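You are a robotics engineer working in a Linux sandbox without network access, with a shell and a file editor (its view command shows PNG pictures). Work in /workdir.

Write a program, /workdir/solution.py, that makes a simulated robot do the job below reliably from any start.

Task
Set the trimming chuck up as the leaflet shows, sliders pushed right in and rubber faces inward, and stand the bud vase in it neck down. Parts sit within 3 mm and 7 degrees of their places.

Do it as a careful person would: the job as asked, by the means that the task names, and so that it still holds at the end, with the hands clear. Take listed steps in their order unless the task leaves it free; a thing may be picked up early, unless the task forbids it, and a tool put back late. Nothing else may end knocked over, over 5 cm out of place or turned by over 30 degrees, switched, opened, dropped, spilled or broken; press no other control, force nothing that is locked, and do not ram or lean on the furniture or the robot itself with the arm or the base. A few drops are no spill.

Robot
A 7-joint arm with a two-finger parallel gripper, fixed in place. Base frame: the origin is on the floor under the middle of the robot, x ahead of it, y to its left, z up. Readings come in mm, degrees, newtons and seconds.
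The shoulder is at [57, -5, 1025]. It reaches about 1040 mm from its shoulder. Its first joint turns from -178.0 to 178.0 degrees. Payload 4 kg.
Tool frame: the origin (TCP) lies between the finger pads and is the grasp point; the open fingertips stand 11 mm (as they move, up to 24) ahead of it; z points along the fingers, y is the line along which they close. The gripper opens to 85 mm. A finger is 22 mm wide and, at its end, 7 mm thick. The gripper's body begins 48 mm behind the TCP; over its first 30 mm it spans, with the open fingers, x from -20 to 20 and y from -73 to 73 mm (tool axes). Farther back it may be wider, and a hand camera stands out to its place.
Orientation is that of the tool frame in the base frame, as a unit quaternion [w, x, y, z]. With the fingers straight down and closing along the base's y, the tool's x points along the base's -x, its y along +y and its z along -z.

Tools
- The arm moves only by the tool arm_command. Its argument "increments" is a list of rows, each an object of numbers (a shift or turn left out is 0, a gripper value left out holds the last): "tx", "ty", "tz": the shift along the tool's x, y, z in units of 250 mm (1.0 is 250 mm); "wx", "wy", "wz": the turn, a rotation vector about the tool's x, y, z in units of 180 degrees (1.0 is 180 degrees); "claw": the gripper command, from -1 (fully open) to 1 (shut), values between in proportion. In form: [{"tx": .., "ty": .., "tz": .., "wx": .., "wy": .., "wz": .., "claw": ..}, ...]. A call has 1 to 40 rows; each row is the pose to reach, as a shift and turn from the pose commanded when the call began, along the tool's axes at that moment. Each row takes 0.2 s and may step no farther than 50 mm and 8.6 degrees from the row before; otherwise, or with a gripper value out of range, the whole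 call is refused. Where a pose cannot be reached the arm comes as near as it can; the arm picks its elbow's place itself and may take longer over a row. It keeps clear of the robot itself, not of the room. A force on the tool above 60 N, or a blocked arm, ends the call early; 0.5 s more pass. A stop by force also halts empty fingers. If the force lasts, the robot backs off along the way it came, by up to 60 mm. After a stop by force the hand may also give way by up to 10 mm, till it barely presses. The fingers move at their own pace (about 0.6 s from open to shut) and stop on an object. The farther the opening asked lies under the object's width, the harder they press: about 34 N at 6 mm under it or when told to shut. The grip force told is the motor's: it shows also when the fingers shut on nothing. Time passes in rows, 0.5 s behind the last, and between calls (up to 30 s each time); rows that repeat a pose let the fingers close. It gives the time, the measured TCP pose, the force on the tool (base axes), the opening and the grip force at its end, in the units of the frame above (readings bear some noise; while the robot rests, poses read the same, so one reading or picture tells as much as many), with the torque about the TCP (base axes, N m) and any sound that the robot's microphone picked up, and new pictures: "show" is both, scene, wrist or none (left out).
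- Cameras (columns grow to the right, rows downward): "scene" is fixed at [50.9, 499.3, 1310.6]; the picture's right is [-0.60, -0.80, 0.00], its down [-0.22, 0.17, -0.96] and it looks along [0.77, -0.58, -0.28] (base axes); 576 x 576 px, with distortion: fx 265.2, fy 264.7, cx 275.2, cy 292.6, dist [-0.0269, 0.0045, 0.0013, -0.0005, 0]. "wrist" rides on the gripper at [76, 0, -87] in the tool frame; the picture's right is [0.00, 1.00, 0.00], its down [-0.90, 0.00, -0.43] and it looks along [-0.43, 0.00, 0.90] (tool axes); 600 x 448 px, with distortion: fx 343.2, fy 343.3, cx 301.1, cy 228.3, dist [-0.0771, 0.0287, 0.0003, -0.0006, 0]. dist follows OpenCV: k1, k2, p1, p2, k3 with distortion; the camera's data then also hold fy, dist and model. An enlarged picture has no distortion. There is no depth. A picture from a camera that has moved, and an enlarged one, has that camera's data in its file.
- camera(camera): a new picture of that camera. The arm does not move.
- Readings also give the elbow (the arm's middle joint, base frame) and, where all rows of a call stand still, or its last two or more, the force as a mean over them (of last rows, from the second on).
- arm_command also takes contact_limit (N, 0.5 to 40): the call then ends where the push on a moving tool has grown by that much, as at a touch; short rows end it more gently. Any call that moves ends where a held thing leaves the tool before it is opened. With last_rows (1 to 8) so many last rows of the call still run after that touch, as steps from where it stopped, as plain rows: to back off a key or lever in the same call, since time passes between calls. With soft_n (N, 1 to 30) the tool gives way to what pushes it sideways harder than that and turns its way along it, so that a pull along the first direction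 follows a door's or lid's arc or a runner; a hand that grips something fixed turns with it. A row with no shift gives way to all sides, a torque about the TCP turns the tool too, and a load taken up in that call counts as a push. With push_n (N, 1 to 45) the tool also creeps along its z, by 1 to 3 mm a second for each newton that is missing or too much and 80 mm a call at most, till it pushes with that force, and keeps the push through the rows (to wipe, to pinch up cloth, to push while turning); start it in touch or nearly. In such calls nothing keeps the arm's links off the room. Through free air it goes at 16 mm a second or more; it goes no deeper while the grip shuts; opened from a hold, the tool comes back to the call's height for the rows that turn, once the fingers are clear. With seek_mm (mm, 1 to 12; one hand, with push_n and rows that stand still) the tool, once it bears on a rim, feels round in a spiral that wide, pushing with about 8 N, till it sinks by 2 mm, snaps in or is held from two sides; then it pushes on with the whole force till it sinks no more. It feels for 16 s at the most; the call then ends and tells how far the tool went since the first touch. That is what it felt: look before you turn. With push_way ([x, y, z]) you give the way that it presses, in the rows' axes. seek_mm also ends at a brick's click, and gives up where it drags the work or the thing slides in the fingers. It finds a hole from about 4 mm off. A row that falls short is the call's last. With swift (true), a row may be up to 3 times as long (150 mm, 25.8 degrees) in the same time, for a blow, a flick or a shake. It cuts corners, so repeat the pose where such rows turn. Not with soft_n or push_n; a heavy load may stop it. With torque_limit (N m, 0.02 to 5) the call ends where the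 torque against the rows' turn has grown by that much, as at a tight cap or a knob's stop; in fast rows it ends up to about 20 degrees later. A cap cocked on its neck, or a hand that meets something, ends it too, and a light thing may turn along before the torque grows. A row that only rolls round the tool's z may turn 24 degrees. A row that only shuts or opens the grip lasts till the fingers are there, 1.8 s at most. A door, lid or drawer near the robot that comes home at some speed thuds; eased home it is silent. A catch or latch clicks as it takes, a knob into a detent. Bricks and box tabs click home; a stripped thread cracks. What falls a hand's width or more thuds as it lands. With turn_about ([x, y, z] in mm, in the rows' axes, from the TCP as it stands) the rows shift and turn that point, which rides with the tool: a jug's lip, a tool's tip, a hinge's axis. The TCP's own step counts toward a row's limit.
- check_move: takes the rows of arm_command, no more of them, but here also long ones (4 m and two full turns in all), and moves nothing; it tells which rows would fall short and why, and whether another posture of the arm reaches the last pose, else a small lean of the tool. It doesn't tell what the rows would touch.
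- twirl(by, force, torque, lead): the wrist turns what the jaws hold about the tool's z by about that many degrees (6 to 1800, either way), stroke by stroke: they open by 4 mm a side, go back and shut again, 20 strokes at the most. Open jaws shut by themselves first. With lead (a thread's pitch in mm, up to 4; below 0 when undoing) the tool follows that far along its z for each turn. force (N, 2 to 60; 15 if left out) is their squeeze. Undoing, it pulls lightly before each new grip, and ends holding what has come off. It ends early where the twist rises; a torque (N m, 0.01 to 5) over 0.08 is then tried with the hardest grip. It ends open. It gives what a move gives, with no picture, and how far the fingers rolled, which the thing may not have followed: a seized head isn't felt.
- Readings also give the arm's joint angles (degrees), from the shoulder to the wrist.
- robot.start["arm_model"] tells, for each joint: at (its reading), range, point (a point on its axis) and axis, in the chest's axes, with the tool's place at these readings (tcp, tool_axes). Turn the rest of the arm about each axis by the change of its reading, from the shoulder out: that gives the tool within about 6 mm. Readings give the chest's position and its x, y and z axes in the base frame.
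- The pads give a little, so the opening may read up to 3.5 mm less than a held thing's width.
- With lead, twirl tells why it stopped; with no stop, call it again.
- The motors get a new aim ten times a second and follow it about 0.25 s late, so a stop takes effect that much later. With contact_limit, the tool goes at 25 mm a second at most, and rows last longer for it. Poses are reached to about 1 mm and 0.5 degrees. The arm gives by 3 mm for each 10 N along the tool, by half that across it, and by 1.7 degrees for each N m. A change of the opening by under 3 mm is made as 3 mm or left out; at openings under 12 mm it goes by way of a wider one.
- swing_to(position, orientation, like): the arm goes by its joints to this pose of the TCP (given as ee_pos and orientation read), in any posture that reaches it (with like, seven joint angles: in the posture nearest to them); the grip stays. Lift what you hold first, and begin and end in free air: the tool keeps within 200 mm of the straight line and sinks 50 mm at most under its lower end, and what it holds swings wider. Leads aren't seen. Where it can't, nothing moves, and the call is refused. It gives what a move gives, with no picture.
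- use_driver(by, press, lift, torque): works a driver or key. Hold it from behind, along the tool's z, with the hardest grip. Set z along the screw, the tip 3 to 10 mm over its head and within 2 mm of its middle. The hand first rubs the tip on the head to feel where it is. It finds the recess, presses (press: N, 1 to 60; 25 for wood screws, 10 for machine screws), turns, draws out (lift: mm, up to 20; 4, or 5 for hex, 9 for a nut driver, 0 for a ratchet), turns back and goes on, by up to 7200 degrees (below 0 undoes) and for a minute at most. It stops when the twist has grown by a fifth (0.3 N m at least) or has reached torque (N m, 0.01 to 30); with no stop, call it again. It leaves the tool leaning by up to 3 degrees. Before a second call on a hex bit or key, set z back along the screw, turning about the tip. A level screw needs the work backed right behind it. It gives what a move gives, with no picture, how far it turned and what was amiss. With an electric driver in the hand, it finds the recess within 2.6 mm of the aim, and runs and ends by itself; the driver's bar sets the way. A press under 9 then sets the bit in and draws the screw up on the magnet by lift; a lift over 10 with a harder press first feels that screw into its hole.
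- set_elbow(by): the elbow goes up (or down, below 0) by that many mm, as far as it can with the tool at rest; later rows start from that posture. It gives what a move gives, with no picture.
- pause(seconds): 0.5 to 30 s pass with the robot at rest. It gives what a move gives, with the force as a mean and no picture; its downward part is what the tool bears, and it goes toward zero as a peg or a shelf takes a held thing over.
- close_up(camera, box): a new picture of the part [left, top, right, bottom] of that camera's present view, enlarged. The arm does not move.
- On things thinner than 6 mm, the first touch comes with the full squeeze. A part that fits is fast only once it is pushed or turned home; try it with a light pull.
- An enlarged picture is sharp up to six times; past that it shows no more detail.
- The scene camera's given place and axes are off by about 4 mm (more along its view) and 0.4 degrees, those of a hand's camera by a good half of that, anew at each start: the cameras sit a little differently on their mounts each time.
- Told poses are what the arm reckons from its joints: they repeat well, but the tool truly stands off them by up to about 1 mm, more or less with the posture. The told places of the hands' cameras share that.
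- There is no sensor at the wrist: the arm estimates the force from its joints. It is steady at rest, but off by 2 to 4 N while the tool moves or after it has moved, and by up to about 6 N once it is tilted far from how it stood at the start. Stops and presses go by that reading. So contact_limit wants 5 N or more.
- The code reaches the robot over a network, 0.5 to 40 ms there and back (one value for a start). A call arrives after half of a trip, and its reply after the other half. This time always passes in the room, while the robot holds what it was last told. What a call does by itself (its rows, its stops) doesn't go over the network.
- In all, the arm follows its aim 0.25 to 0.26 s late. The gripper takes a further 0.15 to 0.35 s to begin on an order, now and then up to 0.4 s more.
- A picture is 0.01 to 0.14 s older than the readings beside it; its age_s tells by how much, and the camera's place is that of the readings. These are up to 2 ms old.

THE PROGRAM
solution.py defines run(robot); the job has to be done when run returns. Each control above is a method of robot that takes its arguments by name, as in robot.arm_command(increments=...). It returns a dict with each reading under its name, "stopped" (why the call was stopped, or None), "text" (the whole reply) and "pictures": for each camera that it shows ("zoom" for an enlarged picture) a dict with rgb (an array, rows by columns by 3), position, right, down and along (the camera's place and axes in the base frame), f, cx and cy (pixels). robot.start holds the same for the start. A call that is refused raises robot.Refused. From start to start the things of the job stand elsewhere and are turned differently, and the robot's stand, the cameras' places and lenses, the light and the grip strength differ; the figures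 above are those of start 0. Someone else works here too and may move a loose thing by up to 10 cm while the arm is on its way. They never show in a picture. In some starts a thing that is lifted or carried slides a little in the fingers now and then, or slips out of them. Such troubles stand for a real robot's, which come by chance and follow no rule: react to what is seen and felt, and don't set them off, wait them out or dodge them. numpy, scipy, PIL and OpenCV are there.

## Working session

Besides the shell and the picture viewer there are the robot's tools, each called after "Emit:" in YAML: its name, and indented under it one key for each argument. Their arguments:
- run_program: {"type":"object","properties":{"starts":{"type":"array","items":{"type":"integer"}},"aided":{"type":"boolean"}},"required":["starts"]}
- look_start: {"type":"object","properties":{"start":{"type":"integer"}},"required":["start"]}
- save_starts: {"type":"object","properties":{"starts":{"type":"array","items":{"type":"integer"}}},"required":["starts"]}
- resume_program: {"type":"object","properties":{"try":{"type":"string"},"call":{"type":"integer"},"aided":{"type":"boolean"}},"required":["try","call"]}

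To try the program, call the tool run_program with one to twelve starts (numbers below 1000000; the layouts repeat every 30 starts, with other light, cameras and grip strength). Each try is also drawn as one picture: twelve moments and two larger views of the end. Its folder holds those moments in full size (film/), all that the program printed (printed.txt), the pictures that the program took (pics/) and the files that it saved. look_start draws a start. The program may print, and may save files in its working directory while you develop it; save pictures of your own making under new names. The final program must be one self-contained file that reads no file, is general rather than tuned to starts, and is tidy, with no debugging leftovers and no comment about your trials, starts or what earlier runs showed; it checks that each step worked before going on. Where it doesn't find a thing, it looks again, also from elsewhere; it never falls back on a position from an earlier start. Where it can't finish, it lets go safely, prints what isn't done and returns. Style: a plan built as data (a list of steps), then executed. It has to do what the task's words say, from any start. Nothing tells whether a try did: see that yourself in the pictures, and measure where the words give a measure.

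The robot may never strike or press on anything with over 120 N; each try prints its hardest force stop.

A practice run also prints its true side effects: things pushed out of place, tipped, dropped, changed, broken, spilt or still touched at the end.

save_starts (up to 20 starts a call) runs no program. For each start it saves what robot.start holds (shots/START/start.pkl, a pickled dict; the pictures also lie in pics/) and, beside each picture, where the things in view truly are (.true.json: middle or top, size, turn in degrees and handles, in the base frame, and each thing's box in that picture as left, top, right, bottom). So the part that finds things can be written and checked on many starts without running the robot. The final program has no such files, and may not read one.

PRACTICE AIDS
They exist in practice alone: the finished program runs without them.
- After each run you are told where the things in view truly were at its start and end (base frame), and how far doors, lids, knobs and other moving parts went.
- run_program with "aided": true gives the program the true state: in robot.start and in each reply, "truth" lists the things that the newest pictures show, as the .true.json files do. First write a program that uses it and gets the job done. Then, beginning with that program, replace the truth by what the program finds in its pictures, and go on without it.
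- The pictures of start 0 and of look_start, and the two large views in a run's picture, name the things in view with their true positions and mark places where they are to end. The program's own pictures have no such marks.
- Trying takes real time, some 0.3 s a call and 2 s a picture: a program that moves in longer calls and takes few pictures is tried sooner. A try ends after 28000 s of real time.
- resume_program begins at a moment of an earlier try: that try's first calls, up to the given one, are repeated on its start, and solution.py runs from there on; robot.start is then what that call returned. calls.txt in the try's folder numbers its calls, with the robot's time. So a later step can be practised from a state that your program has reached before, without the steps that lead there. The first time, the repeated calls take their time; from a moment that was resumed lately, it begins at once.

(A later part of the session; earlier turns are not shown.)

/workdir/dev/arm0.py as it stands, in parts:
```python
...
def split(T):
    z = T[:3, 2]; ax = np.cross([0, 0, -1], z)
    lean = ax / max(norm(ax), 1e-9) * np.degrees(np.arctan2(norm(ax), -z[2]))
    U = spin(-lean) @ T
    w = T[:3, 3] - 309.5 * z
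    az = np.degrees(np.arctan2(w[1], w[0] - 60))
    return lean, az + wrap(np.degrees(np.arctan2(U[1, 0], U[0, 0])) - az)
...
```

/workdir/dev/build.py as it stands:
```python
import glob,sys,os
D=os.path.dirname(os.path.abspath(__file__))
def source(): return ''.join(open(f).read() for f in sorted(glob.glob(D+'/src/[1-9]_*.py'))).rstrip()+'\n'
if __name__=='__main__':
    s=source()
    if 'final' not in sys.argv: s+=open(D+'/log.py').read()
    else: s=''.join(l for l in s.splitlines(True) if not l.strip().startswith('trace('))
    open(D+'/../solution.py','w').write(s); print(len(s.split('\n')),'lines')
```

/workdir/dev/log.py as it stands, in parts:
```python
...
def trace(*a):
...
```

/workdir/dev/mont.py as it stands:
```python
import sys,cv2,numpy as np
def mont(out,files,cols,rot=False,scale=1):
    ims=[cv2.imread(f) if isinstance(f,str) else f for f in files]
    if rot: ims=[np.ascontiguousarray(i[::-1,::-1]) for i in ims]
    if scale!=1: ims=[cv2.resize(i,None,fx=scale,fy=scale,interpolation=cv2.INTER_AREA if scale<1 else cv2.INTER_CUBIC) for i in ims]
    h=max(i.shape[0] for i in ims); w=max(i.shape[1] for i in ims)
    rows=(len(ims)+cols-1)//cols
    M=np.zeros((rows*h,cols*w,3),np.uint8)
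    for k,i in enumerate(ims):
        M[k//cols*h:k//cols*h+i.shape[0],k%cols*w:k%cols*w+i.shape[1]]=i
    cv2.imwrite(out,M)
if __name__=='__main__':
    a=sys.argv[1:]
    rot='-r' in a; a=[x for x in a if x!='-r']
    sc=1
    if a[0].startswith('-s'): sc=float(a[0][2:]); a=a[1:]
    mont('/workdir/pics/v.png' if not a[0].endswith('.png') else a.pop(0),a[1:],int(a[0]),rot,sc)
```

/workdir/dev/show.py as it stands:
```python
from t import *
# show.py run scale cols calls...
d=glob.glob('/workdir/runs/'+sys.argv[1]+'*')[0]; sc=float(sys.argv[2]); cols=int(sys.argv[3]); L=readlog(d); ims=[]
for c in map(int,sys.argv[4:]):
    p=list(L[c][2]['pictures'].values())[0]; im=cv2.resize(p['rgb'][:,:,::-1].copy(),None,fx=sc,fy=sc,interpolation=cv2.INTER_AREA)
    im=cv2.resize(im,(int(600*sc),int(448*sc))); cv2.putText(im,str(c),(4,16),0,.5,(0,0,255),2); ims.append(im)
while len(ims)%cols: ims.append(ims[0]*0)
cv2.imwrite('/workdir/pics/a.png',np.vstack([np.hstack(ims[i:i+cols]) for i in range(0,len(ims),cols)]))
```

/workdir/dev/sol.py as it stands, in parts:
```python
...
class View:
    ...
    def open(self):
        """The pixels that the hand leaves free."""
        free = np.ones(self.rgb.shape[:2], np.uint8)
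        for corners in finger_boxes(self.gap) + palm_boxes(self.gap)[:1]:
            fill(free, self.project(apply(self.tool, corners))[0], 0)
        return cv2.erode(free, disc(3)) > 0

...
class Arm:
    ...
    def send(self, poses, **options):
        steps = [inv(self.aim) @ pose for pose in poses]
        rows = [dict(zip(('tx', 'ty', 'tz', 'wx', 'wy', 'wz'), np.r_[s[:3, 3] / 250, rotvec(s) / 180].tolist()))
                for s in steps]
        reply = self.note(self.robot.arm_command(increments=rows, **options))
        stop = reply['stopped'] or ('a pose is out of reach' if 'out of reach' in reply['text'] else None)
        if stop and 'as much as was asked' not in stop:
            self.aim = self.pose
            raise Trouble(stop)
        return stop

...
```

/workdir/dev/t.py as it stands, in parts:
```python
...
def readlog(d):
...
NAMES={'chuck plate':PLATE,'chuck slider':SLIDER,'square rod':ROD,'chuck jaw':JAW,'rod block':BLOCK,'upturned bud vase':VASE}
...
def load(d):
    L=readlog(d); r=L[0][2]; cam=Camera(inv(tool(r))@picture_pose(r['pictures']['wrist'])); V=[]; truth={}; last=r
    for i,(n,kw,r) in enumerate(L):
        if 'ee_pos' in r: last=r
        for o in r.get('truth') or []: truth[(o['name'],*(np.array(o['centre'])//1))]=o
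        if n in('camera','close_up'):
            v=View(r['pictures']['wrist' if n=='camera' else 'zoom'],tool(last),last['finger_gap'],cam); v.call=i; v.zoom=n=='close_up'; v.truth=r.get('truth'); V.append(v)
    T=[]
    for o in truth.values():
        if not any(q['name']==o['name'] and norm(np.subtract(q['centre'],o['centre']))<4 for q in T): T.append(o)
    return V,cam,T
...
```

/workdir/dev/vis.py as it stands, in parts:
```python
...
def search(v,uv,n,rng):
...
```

Emit:
run_program:
  starts: [4,5,6,7,8,9,10,11,12,13]
  aided: true

```text
start 4: the program ran to its end; ended at 264 s after 208 calls; force stops 0; side effects: none; picture: runs/017_start4/film.png
truly, at the start (base frame, mm): chuck plate middle [637.0, 164.0, 753.0], turned -94.0 degrees; chuck slider middle [448.0, 389.0, 758.0], turned 65.0 degrees; square rod middle [462.0, 4.0, 781.0], turned -98.0 degrees; chuck jaw middle [418.0, 163.0, 754.0], turned -56.0 degrees; chuck slider middle [687.0, 336.0, 758.0], turned 142.0 degrees; square rod middle [457.0, -32.0, 781.0], turned -98.0 degrees; chuck jaw middle [471.0, 333.0, 754.0], turned -147.0 degrees; chuck slider middle [619.0, 372.0, 758.0], turned 156.0 degrees; square rod middle [452.0, -67.0, 781.0], turned -98.0 degrees; chuck jaw middle [551.0, 328.0, 754.0], turned -114.0 degrees; upturned bud vase middle [586.0, -32.0, 793.0], turned -145.0 degrees; red thumb nut middle [560.0, -315.0, 876.0], turned -90.0 degrees; rod block middle [457.0, -32.0, 752.0], turned -98.0 degrees; brush bridge middle [560.0, -400.0, 853.0], turned -90.0 degrees; new screen middle [560.0, -400.0, 827.0], turned -90.0 degrees; bisque collar middle [645.0, -40.0, 755.0], turned -90.0 degrees
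truly, at the end (base frame, mm): chuck plate middle [636.0, 164.0, 753.0], turned -94.0 degrees; chuck slider middle [579.0, 169.0, 770.0], turned -4.0 degrees; square rod middle [660.0, 114.0, 803.0], turned -154.0 degrees; chuck jaw middle [663.0, 203.0, 836.0], turned 56.0 degrees; chuck slider middle [661.0, 113.0, 770.0], turned 116.0 degrees; square rod middle [580.0, 169.0, 803.0], turned -94.0 degrees; chuck jaw middle [590.0, 168.0, 836.0], turned 176.0 degrees; chuck slider middle [668.0, 211.0, 770.0], turned -124.0 degrees; chuck jaw middle [656.0, 122.0, 835.0], turned -64.0 degrees; upturned bud vase middle [636.0, 165.0, 820.0], turned -139.0 degrees; leaflet middle [879.0, 175.0, 873.0], turned -89.0 degrees; bisque collar middle [645.0, -40.0, 755.0], turned -90.0 degrees; rod block middle [457.0, -32.0, 752.0], turned -98.0 degrees
Done: the chuck is set up and the vase stands in it.

start 5: the program ran to its end; ended at 264 s after 203 calls; force stops 0; side effects: none; picture: runs/017_start5/film.png
truly, at the start (base frame, mm): chuck plate middle [662.0, 4.0, 753.0], turned -93.0 degrees; chuck slider middle [556.0, 252.0, 758.0], turned 106.0 degrees; square rod middle [500.0, -159.0, 781.0], turned -87.0 degrees; chuck jaw middle [483.0, 93.0, 754.0], turned -111.0 degrees; chuck slider middle [535.0, 179.0, 758.0], turned 0.0 degrees; square rod middle [502.0, -195.0, 781.0], turned -87.0 degrees; chuck jaw middle [504.0, -23.0, 754.0], turned -15.0 degrees; chuck slider middle [621.0, 165.0, 758.0], turned -34.0 degrees; square rod middle [504.0, -231.0, 781.0], turned -87.0 degrees; chuck jaw middle [714.0, 192.0, 754.0], turned 129.0 degrees; upturned bud vase middle [665.0, -248.0, 793.0], turned -140.0 degrees; rod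 block middle [502.0, -195.0, 752.0], turned -87.0 degrees; red thumb nut middle [610.0, -465.0, 876.0], turned -90.0 degrees; brush bridge middle [610.0, -550.0, 853.0], turned -90.0 degrees; new screen middle [610.0, -550.0, 827.0], turned -90.0 degrees; strainer stand middle [610.0, -550.0, 811.0], turned -90.0 degrees
truly, at the end (base frame, mm): chuck plate middle [662.0, 4.0, 753.0], turned -93.0 degrees; chuck slider middle [693.0, 51.0, 770.0], turned 57.0 degrees; chuck jaw middle [615.0, 7.0, 836.0], turned 177.0 degrees; chuck slider middle [688.0, -46.0, 770.0], turned -63.0 degrees; square rod middle [607.0, 7.0, 803.0], turned -93.0 degrees; chuck jaw middle [688.0, 43.0, 836.0], turned 57.0 degrees; chuck slider middle [606.0, 7.0, 770.0], turned -3.0 degrees; square rod middle [693.0, 50.0, 803.0], turned -33.0 degrees; chuck jaw middle [684.0, -38.0, 836.0], turned -63.0 degrees; upturned bud vase middle [662.0, 3.0, 820.0], turned 168.0 degrees; leaflet middle [925.0, 5.0, 873.0], turned -90.0 degrees; bisque collar middle [658.0, -196.0, 755.0], turned -113.0 degrees; rod block middle [501.0, -195.0, 752.0], turned -87.0 degrees
Done: the chuck is set up and the vase stands in it.

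start 6: the program ran to its end; ended at 305 s after 234 calls; force stops 0; side effects: none; picture: runs/017_start6/film.png
truly, at the start (base frame, mm): chuck plate middle [570.0, 55.0, 753.0], turned -90.0 degrees; chuck slider middle [362.0, 247.0, 758.0], turned -154.0 degrees; square rod middle [500.0, -119.0, 781.0], turned -113.0 degrees; chuck jaw middle [588.0, 284.0, 754.0], turned 11.0 degrees; chuck slider middle [390.0, 115.0, 758.0], turned -18.0 degrees; square rod middle [486.0, -152.0, 781.0], turned -113.0 degrees; chuck jaw middle [688.0, 258.0, 754.0], turned -4.0 degrees; chuck slider middle [557.0, 213.0, 758.0], turned 1.0 degrees; square rod middle [472.0, -185.0, 781.0], turned -113.0 degrees; chuck jaw middle [684.0, 336.0, 754.0], turned -68.0 degrees; upturned bud vase middle [709.0, -163.0, 793.0], turned -95.0 degrees
truly, at the end (base frame, mm): chuck plate middle [570.0, 55.0, 753.0], turned -90.0 degrees; chuck slider middle [598.0, 104.0, 770.0], turned -120.0 degrees; square rod middle [598.0, 7.0, 803.0], turned -150.0 degrees; chuck jaw middle [593.0, 97.0, 836.0], turned 60.0 degrees; chuck slider middle [598.0, 7.0, 770.0], turned -60.0 degrees; square rod middle [514.0, 55.0, 803.0], turned -90.0 degrees; chuck jaw middle [594.0, 15.0, 836.0], turned -60.0 degrees; chuck slider middle [513.0, 55.0, 770.0], turned 0.0 degrees; chuck jaw middle [523.0, 55.0, 836.0], turned 180.0 degrees; upturned bud vase middle [570.0, 56.0, 820.0], turned -97.0 degrees; leaflet middle [832.0, 115.0, 873.0], turned -90.0 degrees; bisque collar middle [595.0, -140.0, 755.0], turned -90.0 degrees; rod block middle [484.0, -152.0, 752.0], turned -113.0 degrees
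Trouble: stopped in row 12: the held thing left the tool; the commanded pose is now the measured one.
Done: the chuck is set up and the vase stands in it.

start 7: the program ran to its end; ended at 372 s after 270 calls; force stops 0; side effects: none; picture: runs/017_start7/film.png
truly, at the start (base frame, mm): chuck plate middle [586.0, 211.0, 753.0], turned -178.0 degrees; chuck slider middle [366.0, 378.0, 758.0], turned 96.0 degrees; square rod middle [478.0, 43.0, 781.0], turned -101.0 degrees; chuck jaw middle [417.0, 444.0, 754.0], turned 145.0 degrees; chuck slider middle [587.0, 455.0, 758.0], turned 104.0 degrees; square rod middle [471.0, 8.0, 781.0], turned -101.0 degrees; chuck jaw middle [488.0, 410.0, 754.0], turned 111.0 degrees; chuck slider middle [572.0, 381.0, 758.0], turned -22.0 degrees; square rod middle [465.0, -27.0, 781.0], turned -101.0 degrees; chuck jaw middle [634.0, 398.0, 754.0], turned 11.0 degrees; upturned bud vase middle [597.0, 12.0, 799.0], turned -118.0 degrees
truly, at the end (base frame, mm): chuck plate middle [586.0, 211.0, 753.0], turned -178.0 degrees; chuck slider middle [696.0, 156.0, 766.0], turned 160.0 degrees; square rod middle [478.0, 43.0, 781.0], turned -101.0 degrees; chuck jaw middle [417.0, 444.0, 754.0], turned 145.0 degrees; chuck slider middle [462.0, -139.0, 758.0], turned -60.0 degrees; square rod middle [471.0, 8.0, 781.0], turned -101.0 degrees; chuck jaw middle [488.0, 410.0, 754.0], turned 111.0 degrees; chuck slider middle [707.0, 127.0, 756.0], turned 26.0 degrees; square rod middle [465.0, -27.0, 781.0], turned -101.0 degrees; chuck jaw middle [634.0, 398.0, 754.0], turned 11.0 degrees; upturned bud vase middle [597.0, 12.0, 799.0], turned -118.0 degrees; red thumb nut middle [510.0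, -265.0, 876.0], turned -90.0 degrees; torn screen middle [600.0, -170.0, 760.0], turned -90.0 degrees; rod block middle [471.0, 8.0, 752.0], turned -101.0 degrees; brush bridge middle [510.0, -350.0, 853.0], turned -90.0 degrees; new screen middle [510.0, -350.0, 827.0], turned -90.0 degrees
Trouble: stopped in row 16: the held thing left the tool; the commanded pose is now the measured one.
Trouble: stopped in row 8: the held thing left the tool; the commanded pose is now the measured one.
Trouble: the slider does not go into its place.
Trouble: the slider does not go into its place.
Not done: push slider 1 right in; push slider 2 right in; push slider 3 right in; stand a rod in slider 1; stand a rod in slider 2; stand a rod in slider 3; put a jaw on rod 1, rubber face inward; put a jaw on rod 2, rubber face inward; put a jaw on rod 3, rubber face inward; stand the vase neck down between the jaws

start 8: the program ran to its end; ended at 379 s after 276 calls; force stops 0; side effects: none; picture: runs/017_start8/film.png
truly, at the start (base frame, mm): chuck plate middle [670.0, 155.0, 753.0], turned -90.0 degrees; chuck slider middle [482.0, 321.0, 758.0], turned 177.0 degrees; square rod middle [555.0, -35.0, 781.0], turned -79.0 degrees; chuck jaw middle [561.0, 380.0, 754.0], turned -42.0 degrees; chuck slider middle [598.0, 308.0, 758.0], turned -6.0 degrees; square rod middle [562.0, -70.0, 781.0], turned -79.0 degrees; chuck jaw middle [749.0, 317.0, 754.0], turned -167.0 degrees; chuck slider middle [668.0, 338.0, 758.0], turned -98.0 degrees; square rod middle [569.0, -105.0, 781.0], turned -79.0 degrees; chuck jaw middle [762.0, 415.0, 754.0], turned 99.0 degrees; upturned bud vase middle [736.0, -94.0, 793.0], turned -75.0 degrees; rod block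 middle [562.0, -70.0, 752.0], turned -79.0 degrees; bisque collar middle [695.0, -40.0, 755.0], turned -90.0 degrees; red thumb nut middle [610.0, -315.0, 876.0], turned -90.0 degrees; torn screen middle [700.0, -220.0, 760.0], turned -90.0 degrees
truly, at the end (base frame, mm): chuck plate middle [670.0, 155.0, 753.0], turned -90.0 degrees; chuck slider middle [613.0, 156.0, 770.0], turned 180.0 degrees; chuck jaw middle [693.0, 196.0, 836.0], turned 60.0 degrees; chuck slider middle [698.0, 204.0, 770.0], turned 60.0 degrees; square rod middle [614.0, 156.0, 803.0], turned 0.0 degrees; chuck jaw middle [623.0, 156.0, 836.0], turned 180.0 degrees; chuck slider middle [699.0, 107.0, 770.0], turned 120.0 degrees; square rod middle [697.0, 204.0, 803.0], turned -30.0 degrees; chuck jaw middle [694.0, 115.0, 836.0], turned -60.0 degrees; upturned bud vase middle [670.0, 155.0, 820.0], turned -80.0 degrees; leaflet middle [931.0, 164.0, 873.0], turned -89.0 degrees; bisque collar middle [695.0, -40.0, 755.0], turned -90.0 degrees; rod block middle [561.0, -70.0, 752.0], turned -79.0 degrees
Trouble: the fingers missed the slider.
Trouble: stopped in row 6: the held thing left the tool; the commanded pose is now the measured one.
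Done: the chuck is set up and the vase stands in it.

start 9: the program ran to its end; ended at 264 s after 203 calls; force stops 0; side effects: none; picture: runs/017_start9/film.png
truly, at the start (base frame, mm): chuck plate middle [670.0, 105.0, 753.0], turned -90.0 degrees; chuck slider middle [614.0, 362.0, 758.0], turned 31.0 degrees; square rod middle [523.0, -59.0, 781.0], turned -74.0 degrees; chuck jaw middle [747.0, 288.0, 754.0], turned 131.0 degrees; chuck slider middle [588.0, 258.0, 758.0], turned -111.0 degrees; square rod middle [533.0, -93.0, 781.0], turned -74.0 degrees; chuck jaw middle [482.0, 134.0, 754.0], turned 105.0 degrees; chuck slider middle [671.0, 286.0, 758.0], turned 6.0 degrees; square rod middle [543.0, -128.0, 781.0], turned -74.0 degrees; chuck jaw middle [725.0, 384.0, 754.0], turned 89.0 degrees; upturned bud vase middle [776.0, -65.0, 793.0], turned 177.0 degrees; red thumb nut middle [610.0, -365.0, 876.0], turned -90.0 degrees; rod block middle [533.0, -94.0, 752.0], turned -74.0 degrees; brush bridge middle [610.0, -450.0, 853.0], turned -90.0 degrees; torn screen middle [700.0, -270.0, 760.0], turned -90.0 degrees; new screen middle [610.0, -450.0, 827.0], turned -90.0 degrees
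truly, at the end (base frame, mm): chuck plate middle [670.0, 105.0, 753.0], turned -90.0 degrees; chuck slider middle [698.0, 56.0, 770.0], turned -60.0 degrees; chuck jaw middle [622.0, 106.0, 836.0], turned -180.0 degrees; chuck slider middle [614.0, 105.0, 770.0], turned 180.0 degrees; square rod middle [614.0, 105.0, 803.0], turned 0.0 degrees; chuck jaw middle [694.0, 146.0, 836.0], turned 60.0 degrees; chuck slider middle [698.0, 154.0, 770.0], turned 60.0 degrees; chuck jaw middle [694.0, 65.0, 836.0], turned -60.0 degrees; upturned bud vase middle [669.0, 106.0, 820.0], turned -127.0 degrees; leaflet middle [923.0, 121.0, 873.0], turned -90.0 degrees; bisque collar middle [695.0, -90.0, 755.0], turned -90.0 degrees; rod block middle [531.0, -94.0, 752.0], turned -75.0 degrees
Done: the chuck is set up and the vase stands in it.

start 10: the program ran to its end; ended at 268 s after 203 calls; force stops 0; side effects: none; picture: runs/017_start10/film.png
truly, at the start (base frame, mm): chuck plate middle [691.0, 9.0, 753.0], turned -87.0 degrees; chuck slider middle [500.0, 130.0, 758.0], turned -119.0 degrees; square rod middle [508.0, -51.0, 781.0], turned -84.0 degrees; chuck jaw middle [480.0, 13.0, 754.0], turned 81.0 degrees; chuck slider middle [613.0, 206.0, 758.0], turned -28.0 degrees; square rod middle [512.0, -87.0, 781.0], turned -84.0 degrees; chuck jaw middle [561.0, 248.0, 754.0], turned -84.0 degrees; chuck slider middle [700.0, 168.0, 758.0], turned 49.0 degrees; square rod middle [516.0, -123.0, 781.0], turned -84.0 degrees; chuck jaw middle [765.0, 268.0, 754.0], turned 111.0 degrees; upturned bud vase middle [694.0, -183.0, 793.0], turned -96.0 degrees; rod block middle [512.0, -87.0, 752.0], turned -84.0 degrees
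truly, at the end (base frame, mm): chuck plate middle [691.0, 9.0, 753.0], turned -87.0 degrees; chuck slider middle [722.0, -39.0, 770.0], turned -57.0 degrees; square rod middle [635.0, 5.0, 803.0], turned -87.0 degrees; chuck jaw middle [716.0, -30.0, 835.0], turned -58.0 degrees; chuck slider middle [716.0, 59.0, 770.0], turned 62.0 degrees; square rod middle [716.0, 58.0, 803.0], turned -28.0 degrees; chuck jaw middle [712.0, 50.0, 836.0], turned 62.0 degrees; chuck slider middle [635.0, 6.0, 770.0], turned 3.0 degrees; chuck jaw middle [643.0, 6.0, 836.0], turned -177.0 degrees; upturned bud vase middle [690.0, 9.0, 820.0], turned -98.0 degrees; leaflet middle [929.0, 28.0, 873.0], turned -91.0 degrees; rod block middle [511.0, -87.0, 752.0], turned -83.0 degrees; bisque collar middle [647.0, -208.0, 755.0], turned -61.0 degrees
Done: the chuck is set up and the vase stands in it.

start 11: the program ran to its end; ended at 323 s after 238 calls; force stops 0; side effects: none; picture: runs/017_start11/film.png
truly, at the start (base frame, mm): chuck plate middle [675.0, 58.0, 753.0], turned -86.0 degrees; chuck slider middle [538.0, 233.0, 758.0], turned -101.0 degrees; square rod middle [552.0, -143.0, 781.0], turned -93.0 degrees; chuck jaw middle [510.0, 80.0, 754.0], turned 71.0 degrees; chuck slider middle [620.0, 212.0, 758.0], turned 88.0 degrees; square rod middle [550.0, -179.0, 781.0], turned -93.0 degrees; chuck jaw middle [650.0, 274.0, 754.0], turned -92.0 degrees; chuck slider middle [707.0, 221.0, 758.0], turned 139.0 degrees; square rod middle [548.0, -215.0, 781.0], turned -93.0 degrees; chuck jaw middle [805.0, 304.0, 754.0], turned -143.0 degrees; upturned bud vase middle [774.0, -193.0, 793.0], turned -132.0 degrees; rod block middle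 [550.0, -179.0, 752.0], turned -93.0 degrees; bisque collar middle [734.0, -156.0, 755.0], turned -88.0 degrees; torn screen middle [700.0, -320.0, 760.0], turned -90.0 degrees; brush bridge middle [610.0, -500.0, 853.0], turned -90.0 degrees; new screen middle [610.0, -500.0, 827.0], turned -90.0 degrees
truly, at the end (base frame, mm): chuck plate middle [675.0, 58.0, 753.0], turned -86.0 degrees; chuck slider middle [707.0, 10.0, 770.0], turned 123.0 degrees; chuck jaw middle [697.0, 99.0, 836.0], turned 64.0 degrees; chuck slider middle [619.0, 53.0, 770.0], turned 4.0 degrees; square rod middle [619.0, 53.0, 803.0], turned -86.0 degrees; chuck jaw middle [628.0, 54.0, 836.0], turned -176.0 degrees; chuck slider middle [700.0, 108.0, 770.0], turned -116.0 degrees; chuck jaw middle [701.0, 19.0, 835.0], turned -57.0 degrees; upturned bud vase middle [674.0, 57.0, 820.0], turned -96.0 degrees; leaflet middle [925.0, 55.0, 873.0], turned -90.0 degrees; bisque collar middle [734.0, -156.0, 755.0], turned -88.0 degrees; rod block middle [547.0, -179.0, 752.0], turned -93.0 degrees
Trouble: the jaw is not seen in its place.
Done: the chuck is set up and the vase stands in it.

start 12: the program ran to its end; ended at 257 s after 203 calls; force stops 0; side effects: none; picture: runs/017_start12/film.png
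truly, at the start (base frame, mm): chuck plate middle [638.0, 55.0, 753.0], turned -93.0 degrees; chuck slider middle [586.0, 222.0, 758.0], turned -73.0 degrees; square rod middle [619.0, -136.0, 781.0], turned -95.0 degrees; chuck jaw middle [533.0, 315.0, 754.0], turned 142.0 degrees; chuck slider middle [660.0, 262.0, 758.0], turned 30.0 degrees; square rod middle [616.0, -172.0, 781.0], turned -95.0 degrees; chuck jaw middle [762.0, 285.0, 754.0], turned -41.0 degrees; chuck slider middle [728.0, 227.0, 758.0], turned 45.0 degrees; square rod middle [613.0, -208.0, 781.0], turned -95.0 degrees; chuck jaw middle [475.0, 192.0, 754.0], turned 127.0 degrees; upturned bud vase middle [760.0, -199.0, 793.0], turned 48.0 degrees
truly, at the end (base frame, mm): chuck plate middle [638.0, 55.0, 753.0], turned -93.0 degrees; chuck slider middle [581.0, 58.0, 770.0], turned 177.0 degrees; square rod middle [664.0, 6.0, 803.0], turned -63.0 degrees; chuck jaw middle [589.0, 58.0, 836.0], turned 177.0 degrees; chuck slider middle [668.0, 102.0, 770.0], turned 57.0 degrees; chuck jaw middle [660.0, 14.0, 836.0], turned -63.0 degrees; chuck slider middle [664.0, 5.0, 770.0], turned -63.0 degrees; square rod middle [581.0, 58.0, 803.0], turned -93.0 degrees; chuck jaw middle [663.0, 94.0, 836.0], turned 57.0 degrees; upturned bud vase middle [636.0, 55.0, 820.0], turned 17.0 degrees; bisque collar middle [695.0, -140.0, 755.0], turned -90.0 degrees; leaflet middle [924.0, 5.0, 873.0], turned -86.0 degrees; rod block middle [614.0, -172.0, 752.0], turned -95.0 degrees
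Done: the chuck is set up and the vase stands in it.

start 13: the program ran to its end; ended at 256 s after 203 calls; force stops 0; side effects: none; picture: runs/017_start13/film.png
truly, at the start (base frame, mm): chuck plate middle [637.0, 162.0, 753.0], turned -88.0 degrees; chuck slider middle [550.0, 340.0, 758.0], turned 43.0 degrees; square rod middle [493.0, -44.0, 781.0], turned -122.0 degrees; chuck jaw middle [434.0, 396.0, 754.0], turned 91.0 degrees; chuck slider middle [578.0, 406.0, 758.0], turned -47.0 degrees; square rod middle [474.0, -75.0, 781.0], turned -122.0 degrees; chuck jaw middle [487.0, 348.0, 754.0], turned -109.0 degrees; chuck slider middle [678.0, 415.0, 758.0], turned -160.0 degrees; square rod middle [455.0, -105.0, 781.0], turned -122.0 degrees; chuck jaw middle [692.0, 355.0, 754.0], turned 2.0 degrees; upturned bud vase middle [728.0, -46.0, 793.0], turned -119.0 degrees; rod block middle [474.0, -75.0, 752.0], turned -122.0 degrees; bisque collar middle [645.0, -40.0, 755.0], turned -90.0 degrees
truly, at the end (base frame, mm): chuck plate middle [637.0, 162.0, 753.0], turned -88.0 degrees; chuck slider middle [663.0, 212.0, 770.0], turned 62.0 degrees; chuck jaw middle [659.0, 205.0, 836.0], turned 62.0 degrees; chuck slider middle [581.0, 160.0, 770.0], turned 2.0 degrees; square rod middle [581.0, 160.0, 803.0], turned -88.0 degrees; chuck jaw middle [591.0, 161.0, 835.0], turned -178.0 degrees; chuck slider middle [668.0, 115.0, 770.0], turned 122.0 degrees; chuck jaw middle [663.0, 122.0, 836.0], turned -58.0 degrees; upturned bud vase middle [638.0, 162.0, 820.0], turned -155.0 degrees; leaflet middle [875.0, 155.0, 873.0], turned -90.0 degrees; bisque collar middle [645.0, -40.0, 755.0], turned -90.0 degrees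; rod block middle [474.0, -75.0, 752.0], turned -122.0 degrees
Done: the chuck is set up and the vase stands in it.
```

```bash
cd /workdir; python3 dev/ev.py 017; for s in 6 7 8 11; do echo == $s; grep -B7 -A3 TROUBLE runs/017_start$s/trace.txt | grep -v -E ' plate |rods|STEP|ref ' | sed 's/plate-true.*rod-true\S* \S* \S* \S*//' | cut -c1-210; done
```

```text
017_start4 209 s0.8/0 s0.9/0 s1.6/0 r0.7/2 r0.8/1 r1.1/2 j2.0/6 j0.8/5 j2.0/5 v1.0/0 | troubles 0
017_start5 204 s0.6/0 s0.5/0 s0.2/0 r0.6/1 r1.1/1 r0.9/1 j0.8/4 j1.3/5 j1.1/4 v1.0/0 | troubles 0
017_start6 235 s0.5/0 s0.5/0 s1.0/0 r0.5/1 r0.5/1 r0.2/1 j1.6/5 j1.1/4 j1.0/5 v1.0/0 | troubles 1
017_start7 271 s135.4/0y-60 s50.7/0 s137.2/0y60 r152.6/0y-43 r213.0/0y17 r248.8/0y-13 j244.4/0y159 j225.2/0y39 j169.0/0y-81 v200.4/0 | troubles 4
017_start8 277 s1.1/0 s0.5/0 s1.4/0 r0.5/1 r1.1/1 r1.0/1 j1.6/5 j1.2/4 j1.4/5 v0.0/0 | troubles 2
017_start9 204 s0.5/0 s0.5/0 s0.2/0 r0.5/2 r0.5/1 r0.2/0 j1.6/5 j0.6/4 j1.0/3 v1.4/0 | troubles 0
017_start10 204 s1.2/0 s0.5/0 s0.2/0 r0.5/3 r1.0/1 r1.1/0 j2.1/6 j1.9/4 j0.5/4 v1.0/0 | troubles 0
017_start11 239 s1.7/0 s0.6/0 s1.1/0 r1.6/2 r1.4/1 r1.1/0 j1.7/6 j2.4/5 j1.1/4 v1.4/0 | troubles 1
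017_start12 204 s0.6/0 s0.5/0 s1.1/0 r1.1/1 r0.5/2 r1.1/0 j1.8/4 j1.7/5 j1.2/3 v2.0/0 | troubles 0
017_start13 204 s1.4/0 s0.7/0 s0.2/0 r1.4/0 r0.7/1 r0.2/2 j0.9/4 j0.8/4 j2.4/6 v1.0/0 | troubles 0
== 6
146 confirm 0 0.93 [-2.1 0.5 0.8] [0.1 -0.8 -0.8] jaw-true[-0.2 0.2 1.1] t1/6
146 choose [683.3 336.8 753.1] cost 0.66 1.10 width 22 lean 0.00
149 look 0.92 jaw-true[-0.2 0.3 -0.7] t0/0
152 gripped 22.40 [-0.1 0.2 -0.4]
155 TROUBLE stopped in row 12: the held thing left the tool; the commanded pose is now the measured one
177 inspect jaw 0 0.73 [-1.0 0.5 0.5] [0.0 1.6 1.5]
177 inspect rod 0 0.47 [-0.5 0.1 0.0] [0.3 -0.4 0.0]
177 inspect rod 1 0.75 [0.3 0.7 -0.1] [0.1 0.3 1.5]
== 7
 25 survey 740.48  slider-true[-0.5 -0.3 0.5] t0/0 slider-true[-0.0 -0.7 0.5] t0/0 slider-true[-0.8 -0.2 0.5] t0/0 jaw-true[-0.7 -0.5 0.5] t0/0 jaw-true[-0.9 -0.2 0.5] t0/0 jaw-true[-0.3 -0.5 0.5] t0/0 vase-tru
 25 choose [365.2 377.8 758.5] cost 0.00 0.00 width 20 lean 0.00
 28 look 0.96 slider-true[-0.0 -1.1 0.8] t0/0
 31 gripped 19.90 [0.2 -0.6 -0.3]
 34 TROUBLE stopped in row 16: the held thing left the tool; the commanded pose is now the measured one
 74 survey 740.50  slider-true[-0.6 -0.7 0.5] t0/0 slider-true[0.0 -1.0 0.5] t0/0 jaw-true[-0.9 -0.8 0.5] t0/0 jaw-true[-0.8 -0.8 0.5] t0/0 jaw-true[-0.2 -0.8 0.5] t0/0 vase-true[-0.6 -0.2 1.1] t0/0
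 74 choose [571.4 380.3 758.5] cost 0.00 0.00 width 20 lean 0.00
 77 look 0.90 slider-true[-1.1 0.2 0.7] t0/0
 80 gripped 19.90 [0.5 0.1 0.1]
 83 TROUBLE stopped in row 8: the held thing left the tool; the commanded pose is now the measured one
105 inspect slider 0 0.54 [40.0 0.2 -0.1] [-0.0 0.0 2.4]
--
164 hold * 0.86 [0.1 -0.1 -0.2] [-0.0 0.0 -0.0] slider-true[-0.3 0.1 2.0] t0/0
164 hold   0.86 [0.2 -0.1 -0.4] [-0.0 -0.0 -0.0] slider-true[-0.2 0.0 2.2] t0/0
166 lowered True [-0.2 0.5 30.1]
169 hold * 0.87 [-0.2 -0.3 -0.4] [-0.2 -0.0 0.1] slider-true[-1.0 -0.6 2.1] t0/0
169 hold   0.86 [0.1 -0.3 -0.9] [-0.2 -0.2 0.1] slider-true[-0.7 -0.7 2.5] t0/0
171 lowered True [0.8 1.0 31.4]
172 TROUBLE the slider does not go into its place
198 inspect slider 0 0.55 [39.1 -0.2 -0.3] [-0.1 -0.2 1.0]
--
257 hold * 0.87 [-0.2 -0.1 -0.1] [-0.0 0.0 -0.1] slider-true[-0.7 0.3 2.2] t0/0
257 hold   0.87 [-0.1 -0.1 -0.2] [-0.0 0.0 -0.1] slider-true[-0.6 0.3 2.3] t0/0
259 lowered True [0.0 -0.3 33.5]
262 hold * 0.88 [0.2 -0.2 -0.1] [-0.2 0.0 0.0] slider-true[-0.1 0.1 2.4] t0/0
262 hold   0.88 [0.2 -0.2 -0.2] [-0.2 0.1 0.0] slider-true[-0.0 0.1 2.5] t0/0
264 lowered True [0.5 0.9 33.9]
265 TROUBLE the slider does not go into its place
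== 8
 25 survey 739.85  slider-true[0.6 0.4 -0.1] t0/0 slider-true[0.8 0.8 -0.1] t0/0 slider-true[0.8 0.2 -0.1] t0/0 jaw-true[1.3 1.0 -0.1] t0/0 jaw-true[0.3 0.9 -0.1] t0/0 jaw-true[1.5 0.9 -0.1] t0/0 vase-true[0.0 
 25 choose [482.8 321.8 757.9] cost 0.00 0.43 width 20 lean 0.00
 28 look 0.83 slider-true[0.8 0.2 -0.1] t0/0
 31 gripped 0.00 [-0.3 -0.1 0.1]
 31 TROUBLE the fingers missed the slider
 55 survey 739.85  slider-true[1.0 0.2 -0.1] t0/0 slider-true[1.0 -0.0 -0.1] t0/0 slider-true[0.4 0.1 -0.1] t0/0 jaw-true[1.6 0.7 -0.1] t0/0 jaw-true[0.6 0.6 -0.1] t0/0 jaw-true[1.5 0.5 -0.1] t0/0 vase-true[0.1
--
160 confirm 2 0.81 [-0.0 0.2 0.0] [-0.3 -0.0 -0.0] rod-true[-0.8 0.1 0.1] t0/0
160 choose [561.6 380.6 753.9] cost 0.00 1.10 width 22 lean 0.00
163 look 0.97 jaw-true[-1.1 0.3 0.0] t0/0
166 gripped 22.00 [-0.3 -0.1 0.5]
169 TROUBLE stopped in row 6: the held thing left the tool; the commanded pose is now the measured one
191 inspect rod 0 0.71 [0.7 0.4 -0.2] [-0.5 -0.1 -1.9]
191 inspect rod 1 0.77 [0.6 -0.6 -0.3] [0.1 0.4 0.1]
191 inspect rod 2 0.71 [0.6 0.4 -0.1] [0.3 -0.3 -0.9]
== 11
157 hold * 0.92 [0.7 1.1 -0.4] [0.0 0.1 -0.1] jaw-true[-1.5 -1.1 0.2] t0/0
157 hold   0.93 [1.3 1.1 -1.4] [0.1 0.0 -0.2] jaw-true[-1.0 -1.1 1.2] t0/0
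159 lowered True [1.2 -0.1 -0.4]
162 confirm 1 0.73 [-1.1 0.9 1.8] [-0.1 12.4 0.9] jaw-true[-2.5 -1.0 3.3] t12/6
162 TROUBLE the jaw is not seen in its place
185 inspect jaw 0 0.68 [-0.7 -0.3 -0.7] [-1.2 1.6 1.7]
185 inspect jaw 1 0.70 [0.8 0.7 2.7] [-0.3 -5.5 -0.2]
185 inspect rod 0 0.38 [-0.7 0.3 -0.1] [-0.1 -0.5 -0.3]
```

```bash
cd /workdir/dev; python3 - <<'EOF'
from t import *
import re
for s,cs in ((6,[155]),(7,[34,83]),(8,[31,169])):
    L=readlog('/workdir/runs/017_start%d'%s)
    for c in cs:
        print(s,c,'from',L[c-1][2].get('ee_pos'),'to',L[c][2]['ee_pos'],L[c][2]['finger_gap'],len(L[c][1]['increments']),'rows',L[c][2]['clock']-L[c-1][2].get('clock',0),[l for l in L[c][2]['text'].split('\n') if 'sound' in l or 'hear' in l or 'micro' in l], list(L[c][2].keys())[-6:])
        A=[r['truth'] for _,_,r in L[:c] if r.get('truth')]; B=[r['truth'] for _,_,r in L[c:c+23] if r.get('truth')]
        a={(o['name'],*o['centre']) for t in A for o in t}; b={(o['name'],*o['centre'],o['yaw'],o['tilt']) for t in B for o in t}
        print('    new',[o for o in b if o[0] in NAMES and not any(q[0]==o[0] and norm(np.subtract(q[1:4],o[1:4]))<3 for q in a)])
print(L[169][2]['text'][-300:])
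# holds with large true errors
for d in sorted(glob.glob('/workdir/runs/01[67]_*')):
    for l in open(d+'/trace.txt'):
        m=re.search(r'hold \* (\S+) .*true\[(.*)\] t(\d+)/(\d+)',l)
        if m and (norm(np.array(m[2].split(),float)[:2])>1.9 or abs(float(m[2].split()[2]))>2.6 or abs(int(m[3])-int(m[4]))>1 or int(m[3])>1 or float(m[1])<0.7): print(d[-11:],l.strip())
EOF
python3 show.py 017_start7 0.66 3 45 47 56 101 103 105
```

```text
6 155 from [684.5, 333.3, 825.4] to [597.0, 185.4, 896.9] 0.0 22 rows 2.8000000000000114 ['heard: thud'] ['chest position', 'chest axes', 'heard', 'stopped in row 12', 'truth', 'pictures']
    new [('chuck jaw', 615.0, 210.0, 754.0, -117.0, 0), ('chuck jaw', 615.0, 211.0, 754.0, -117.0, 1)]
7 34 from [366.1, 376.7, 838.6] to [643.7, 182.5, 830.7] 0.0 18 rows 3.700000000000003 [] ["joints allow a turn about the tool's z of", 'chest position', 'chest axes', 'stopped in row 16', 'truth', 'pictures']
    new [('chuck slider', 582.0, 216.0, 785.0, -6.0, 0)]
7 83 from [571.1, 380.9, 839.4] to [671.9, 164.1, 829.8] 0.0 8 rows 2.1999999999999886 [] ["joints allow a turn about the tool's z of", 'chest position', 'chest axes', 'stopped in row 8', 'truth', 'pictures']
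    new [('chuck slider', 668.0, 158.0, 774.0, -16.0, 60), ('chuck slider', 668.0, 158.0, 774.0, -17.0, 59)]
8 31 from [482.5, 321.1, 782.8] to [482.5, 321.1, 783.0] 0.0 1 rows 1.0999999999999943 [] ['elbow', "joints allow a turn about the tool's z of", 'chest position', 'chest axes', 'truth', 'pictures']
    new []
8 169 from [561.9, 377.8, 825.9] to [593.6, 337.5, 868.3] 0.0 17 rows 1.700000000000017 ['heard: thud'] ['chest position', 'chest axes', 'heard', 'stopped in row 6', 'truth', 'pictures']
    new [('chuck jaw', 603.0, 332.0, 754.0, -37.0, 0)]
, -55.5]
elbow: [359.0, 153.0, 1277.9]
joints allow a turn about the tool's z of: [140.0, -250.0]
chest position: [-0.1, 0.1, 1024.7]
chest axes: [[1.0, 0.0, 0.0], [0.0, 1.0, 0.0], [0.0, 0.0, 1.0]]
heard: thud
stopped in row 6: the held thing left the tool; the commanded pose is now the measured one
/016_start0 189 hold * 0.58 [0.4 0.4 -0.3] [0.3 -0.0 0.1] vase-true[0.5 -0.9 1.6] t0/1
/016_start3 55 hold * 0.77 [0.4 -1.6 -0.4] [0.0 0.2 -0.0] slider-true[-0.9 1.9 -1.8] t0/0
/016_start3 74 hold * 0.85 [0.8 -1.8 -2.5] [0.0 -2.1 -0.0] slider-true[1.8 0.7 -0.2] t2/0
/016_start3 93 hold * 0.92 [0.4 -1.6 -0.1] [-0.1 0.2 -0.0] rod-true[-0.5 2.4 -2.8] t0/0
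/016_start3 109 hold * 0.88 [-0.3 -0.9 -0.2] [0.0 0.2 -0.0] rod-true[-0.7 -0.4 -3.0] t0/0
/016_start3 141 hold * 0.86 [-0.9 -1.5 -0.1] [-0.0 0.1 -0.0] jaw-true[-2.1 -0.1 -2.5] t0/0
/016_start3 157 hold * 0.91 [-0.2 -1.8 -0.4] [-0.1 0.0 0.2] jaw-true[-1.8 2.0 -3.0] t0/0
/016_start3 173 hold * 0.95 [-0.4 -1.7 -0.4] [-0.0 -0.2 0.0] jaw-true[1.4 1.9 -3.3] t0/0
/016_start3 189 hold * 0.52 [0.1 -1.4 -0.6] [-0.3 -0.1 -0.1] vase-true[0.3 2.2 -2.5] t0/1
017_start10 157 hold * 0.80 [-0.9 0.9 0.1] [0.0 0.1 0.0] jaw-true[1.3 -2.0 1.1] t0/0
017_start10 173 hold * 0.96 [0.3 0.2 -0.2] [0.1 0.2 -0.2] jaw-true[1.1 -2.0 0.6] t0/0
017_start10 189 hold * 0.86 [-0.4 0.6 0.6] [0.3 -0.1 -0.0] vase-true[1.2 -2.0 0.8] t1/1
017_start11 141 hold * 0.84 [-0.6 1.0 -0.4] [-0.0 0.1 0.0] jaw-true[-0.7 -2.5 -0.7] t0/0
017_start12 189 hold * 0.67 [0.3 -0.5 -0.8] [0.0 0.0 0.0] vase-true[-0.1 0.3 -0.8] t0/0
/017_start4 36 hold * 0.87 [0.6 0.4 0.6] [-0.1 -0.1 0.0] slider-true[0.7 0.7 3.1] t0/1
/017_start5 141 hold * 0.87 [-1.8 -0.4 0.2] [0.0 0.1 -0.0] jaw-true[-1.7 -0.9 -1.3] t0/0
/017_start7 154 hold * 0.84 [0.1 0.4 0.0] [-0.0 -0.1 -0.0] slider-true[-1.1 -0.0 2.1] t2/2
/017_start8 104 hold * 0.89 [1.2 0.3 0.9] [0.0 -0.1 -0.0] slider-true[0.3 -0.9 3.7] t0/0
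/017_start8 246 hold * 0.85 [1.1 0.2 0.2] [-0.0 0.1 0.0] jaw-true[-0.3 -0.9 5.2] t0/2
/017_start9 189 hold * 0.65 [0.1 -0.9 0.1] [0.1 -0.2 0.0] vase-true[-0.5 -0.0 0.3] t0/0Traceback (most recent call last):
  File "/workdir/dev/show.py", line 5, in <module>
    p=list(L[c][2]['pictures'].values())[0]; im=cv2.resize(p['rgb'][:,:,::-1].copy(),None,fx=sc,fy=sc,interpolation=cv2.INTER_AREA)
      ~~~~~~~~~~~~~~~~~~~~~~~~~~~~~~~~~~^^^
IndexError: list index out of range
```

View /workdir/pics/a.png

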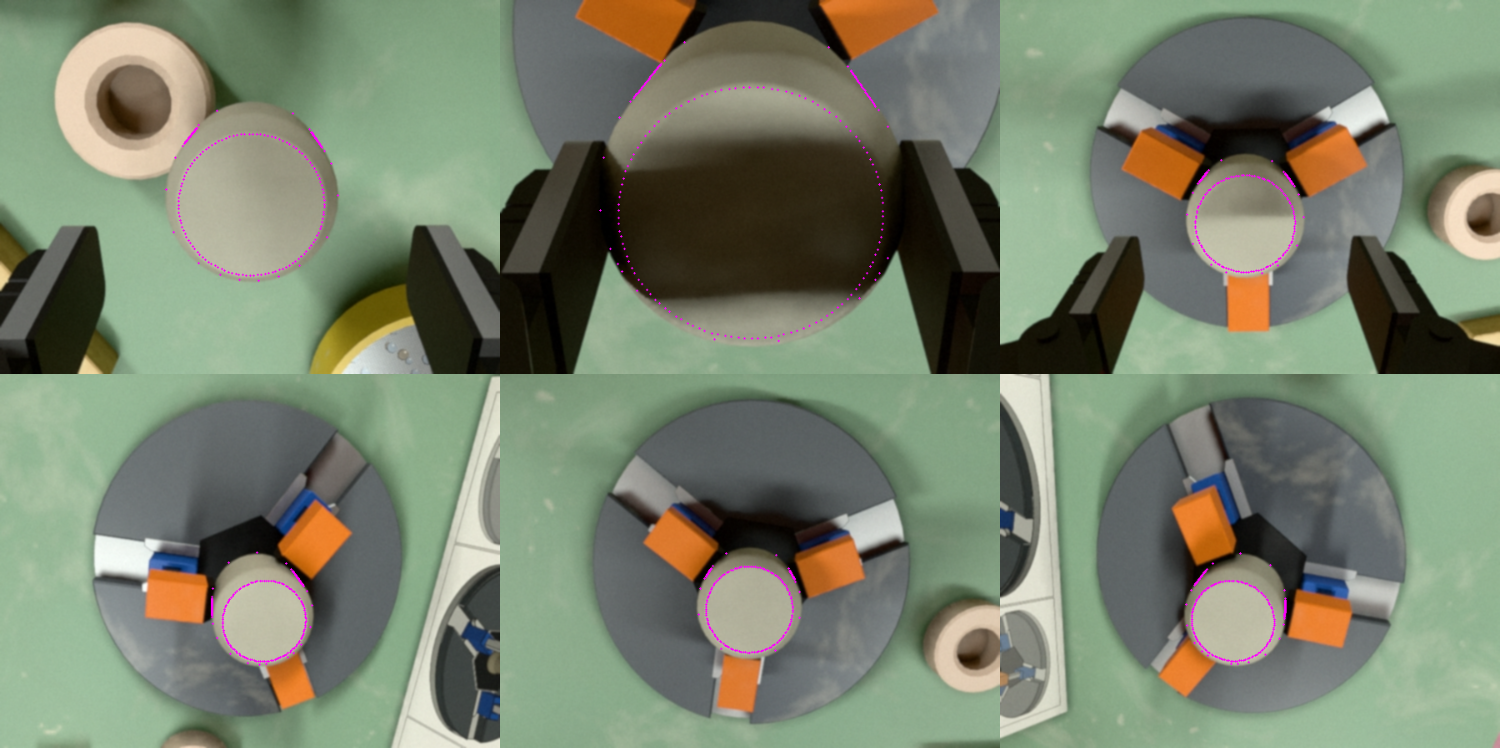

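```bash
cd /workdir/dev; sed -i "s/^    p=list(L\[c\]/    while not L[c][2].get('pictures'): c+=1\n    p=list(L[c]/" show.py; python3 show.py 017_start7 0.66 3 50 52 56 99 101 105; grep -h survey ../runs/01[67]*/trace.txt | cut -c1-19 | tr '\n' ' '; grep -h -E '^(104|246|242|100) (hold|ref)' ../runs/017_start8/trace.txt
```

```text
 25 survey 740.43 p  25 survey 740.07 p  79 survey 739.85 p 107 survey 739.85 p 135 survey 739.86 p  25 survey 739.75 p  25 survey 737.13 p  25 survey 740.57 p  25 survey 740.21 p 185 survey 740.20 p  25 survey 739.04 p  25 survey 739.58 p  25 survey 740.09 p  25 survey 739.10 p  25 survey 739.11 p 177 survey 739.04 p  25 survey 740.48 p  74 survey 740.50 p 123 survey 740.51 p 216 survey 741.04 p  25 survey 739.85 p  55 survey 739.85 p 191 survey 739.84 p  25 survey 740.04 p 100 ref  slider-true[-0.5 0.2 0.1] t0/0
104 hold * 0.89 [1.2 0.3 0.9] [0.0 -0.1 -0.0] slider-true[0.3 -0.9 3.7] t0/0
104 hold   0.93 [-0.2 0.4 3.3] [-0.1 0.1 0.0] slider-true[-0.5 0.3 1.2] t0/0
242 ref  jaw-true[-0.3 -0.8 -0.0] t0/0
246 hold * 0.85 [1.1 0.2 0.2] [-0.0 0.1 0.0] jaw-true[-0.3 -0.9 5.2] t0/2
246 hold   0.95 [-1.1 0.3 5.5] [0.0 2.8 -0.0] jaw-true[-1.5 1.0 -0.1] t3/2
```

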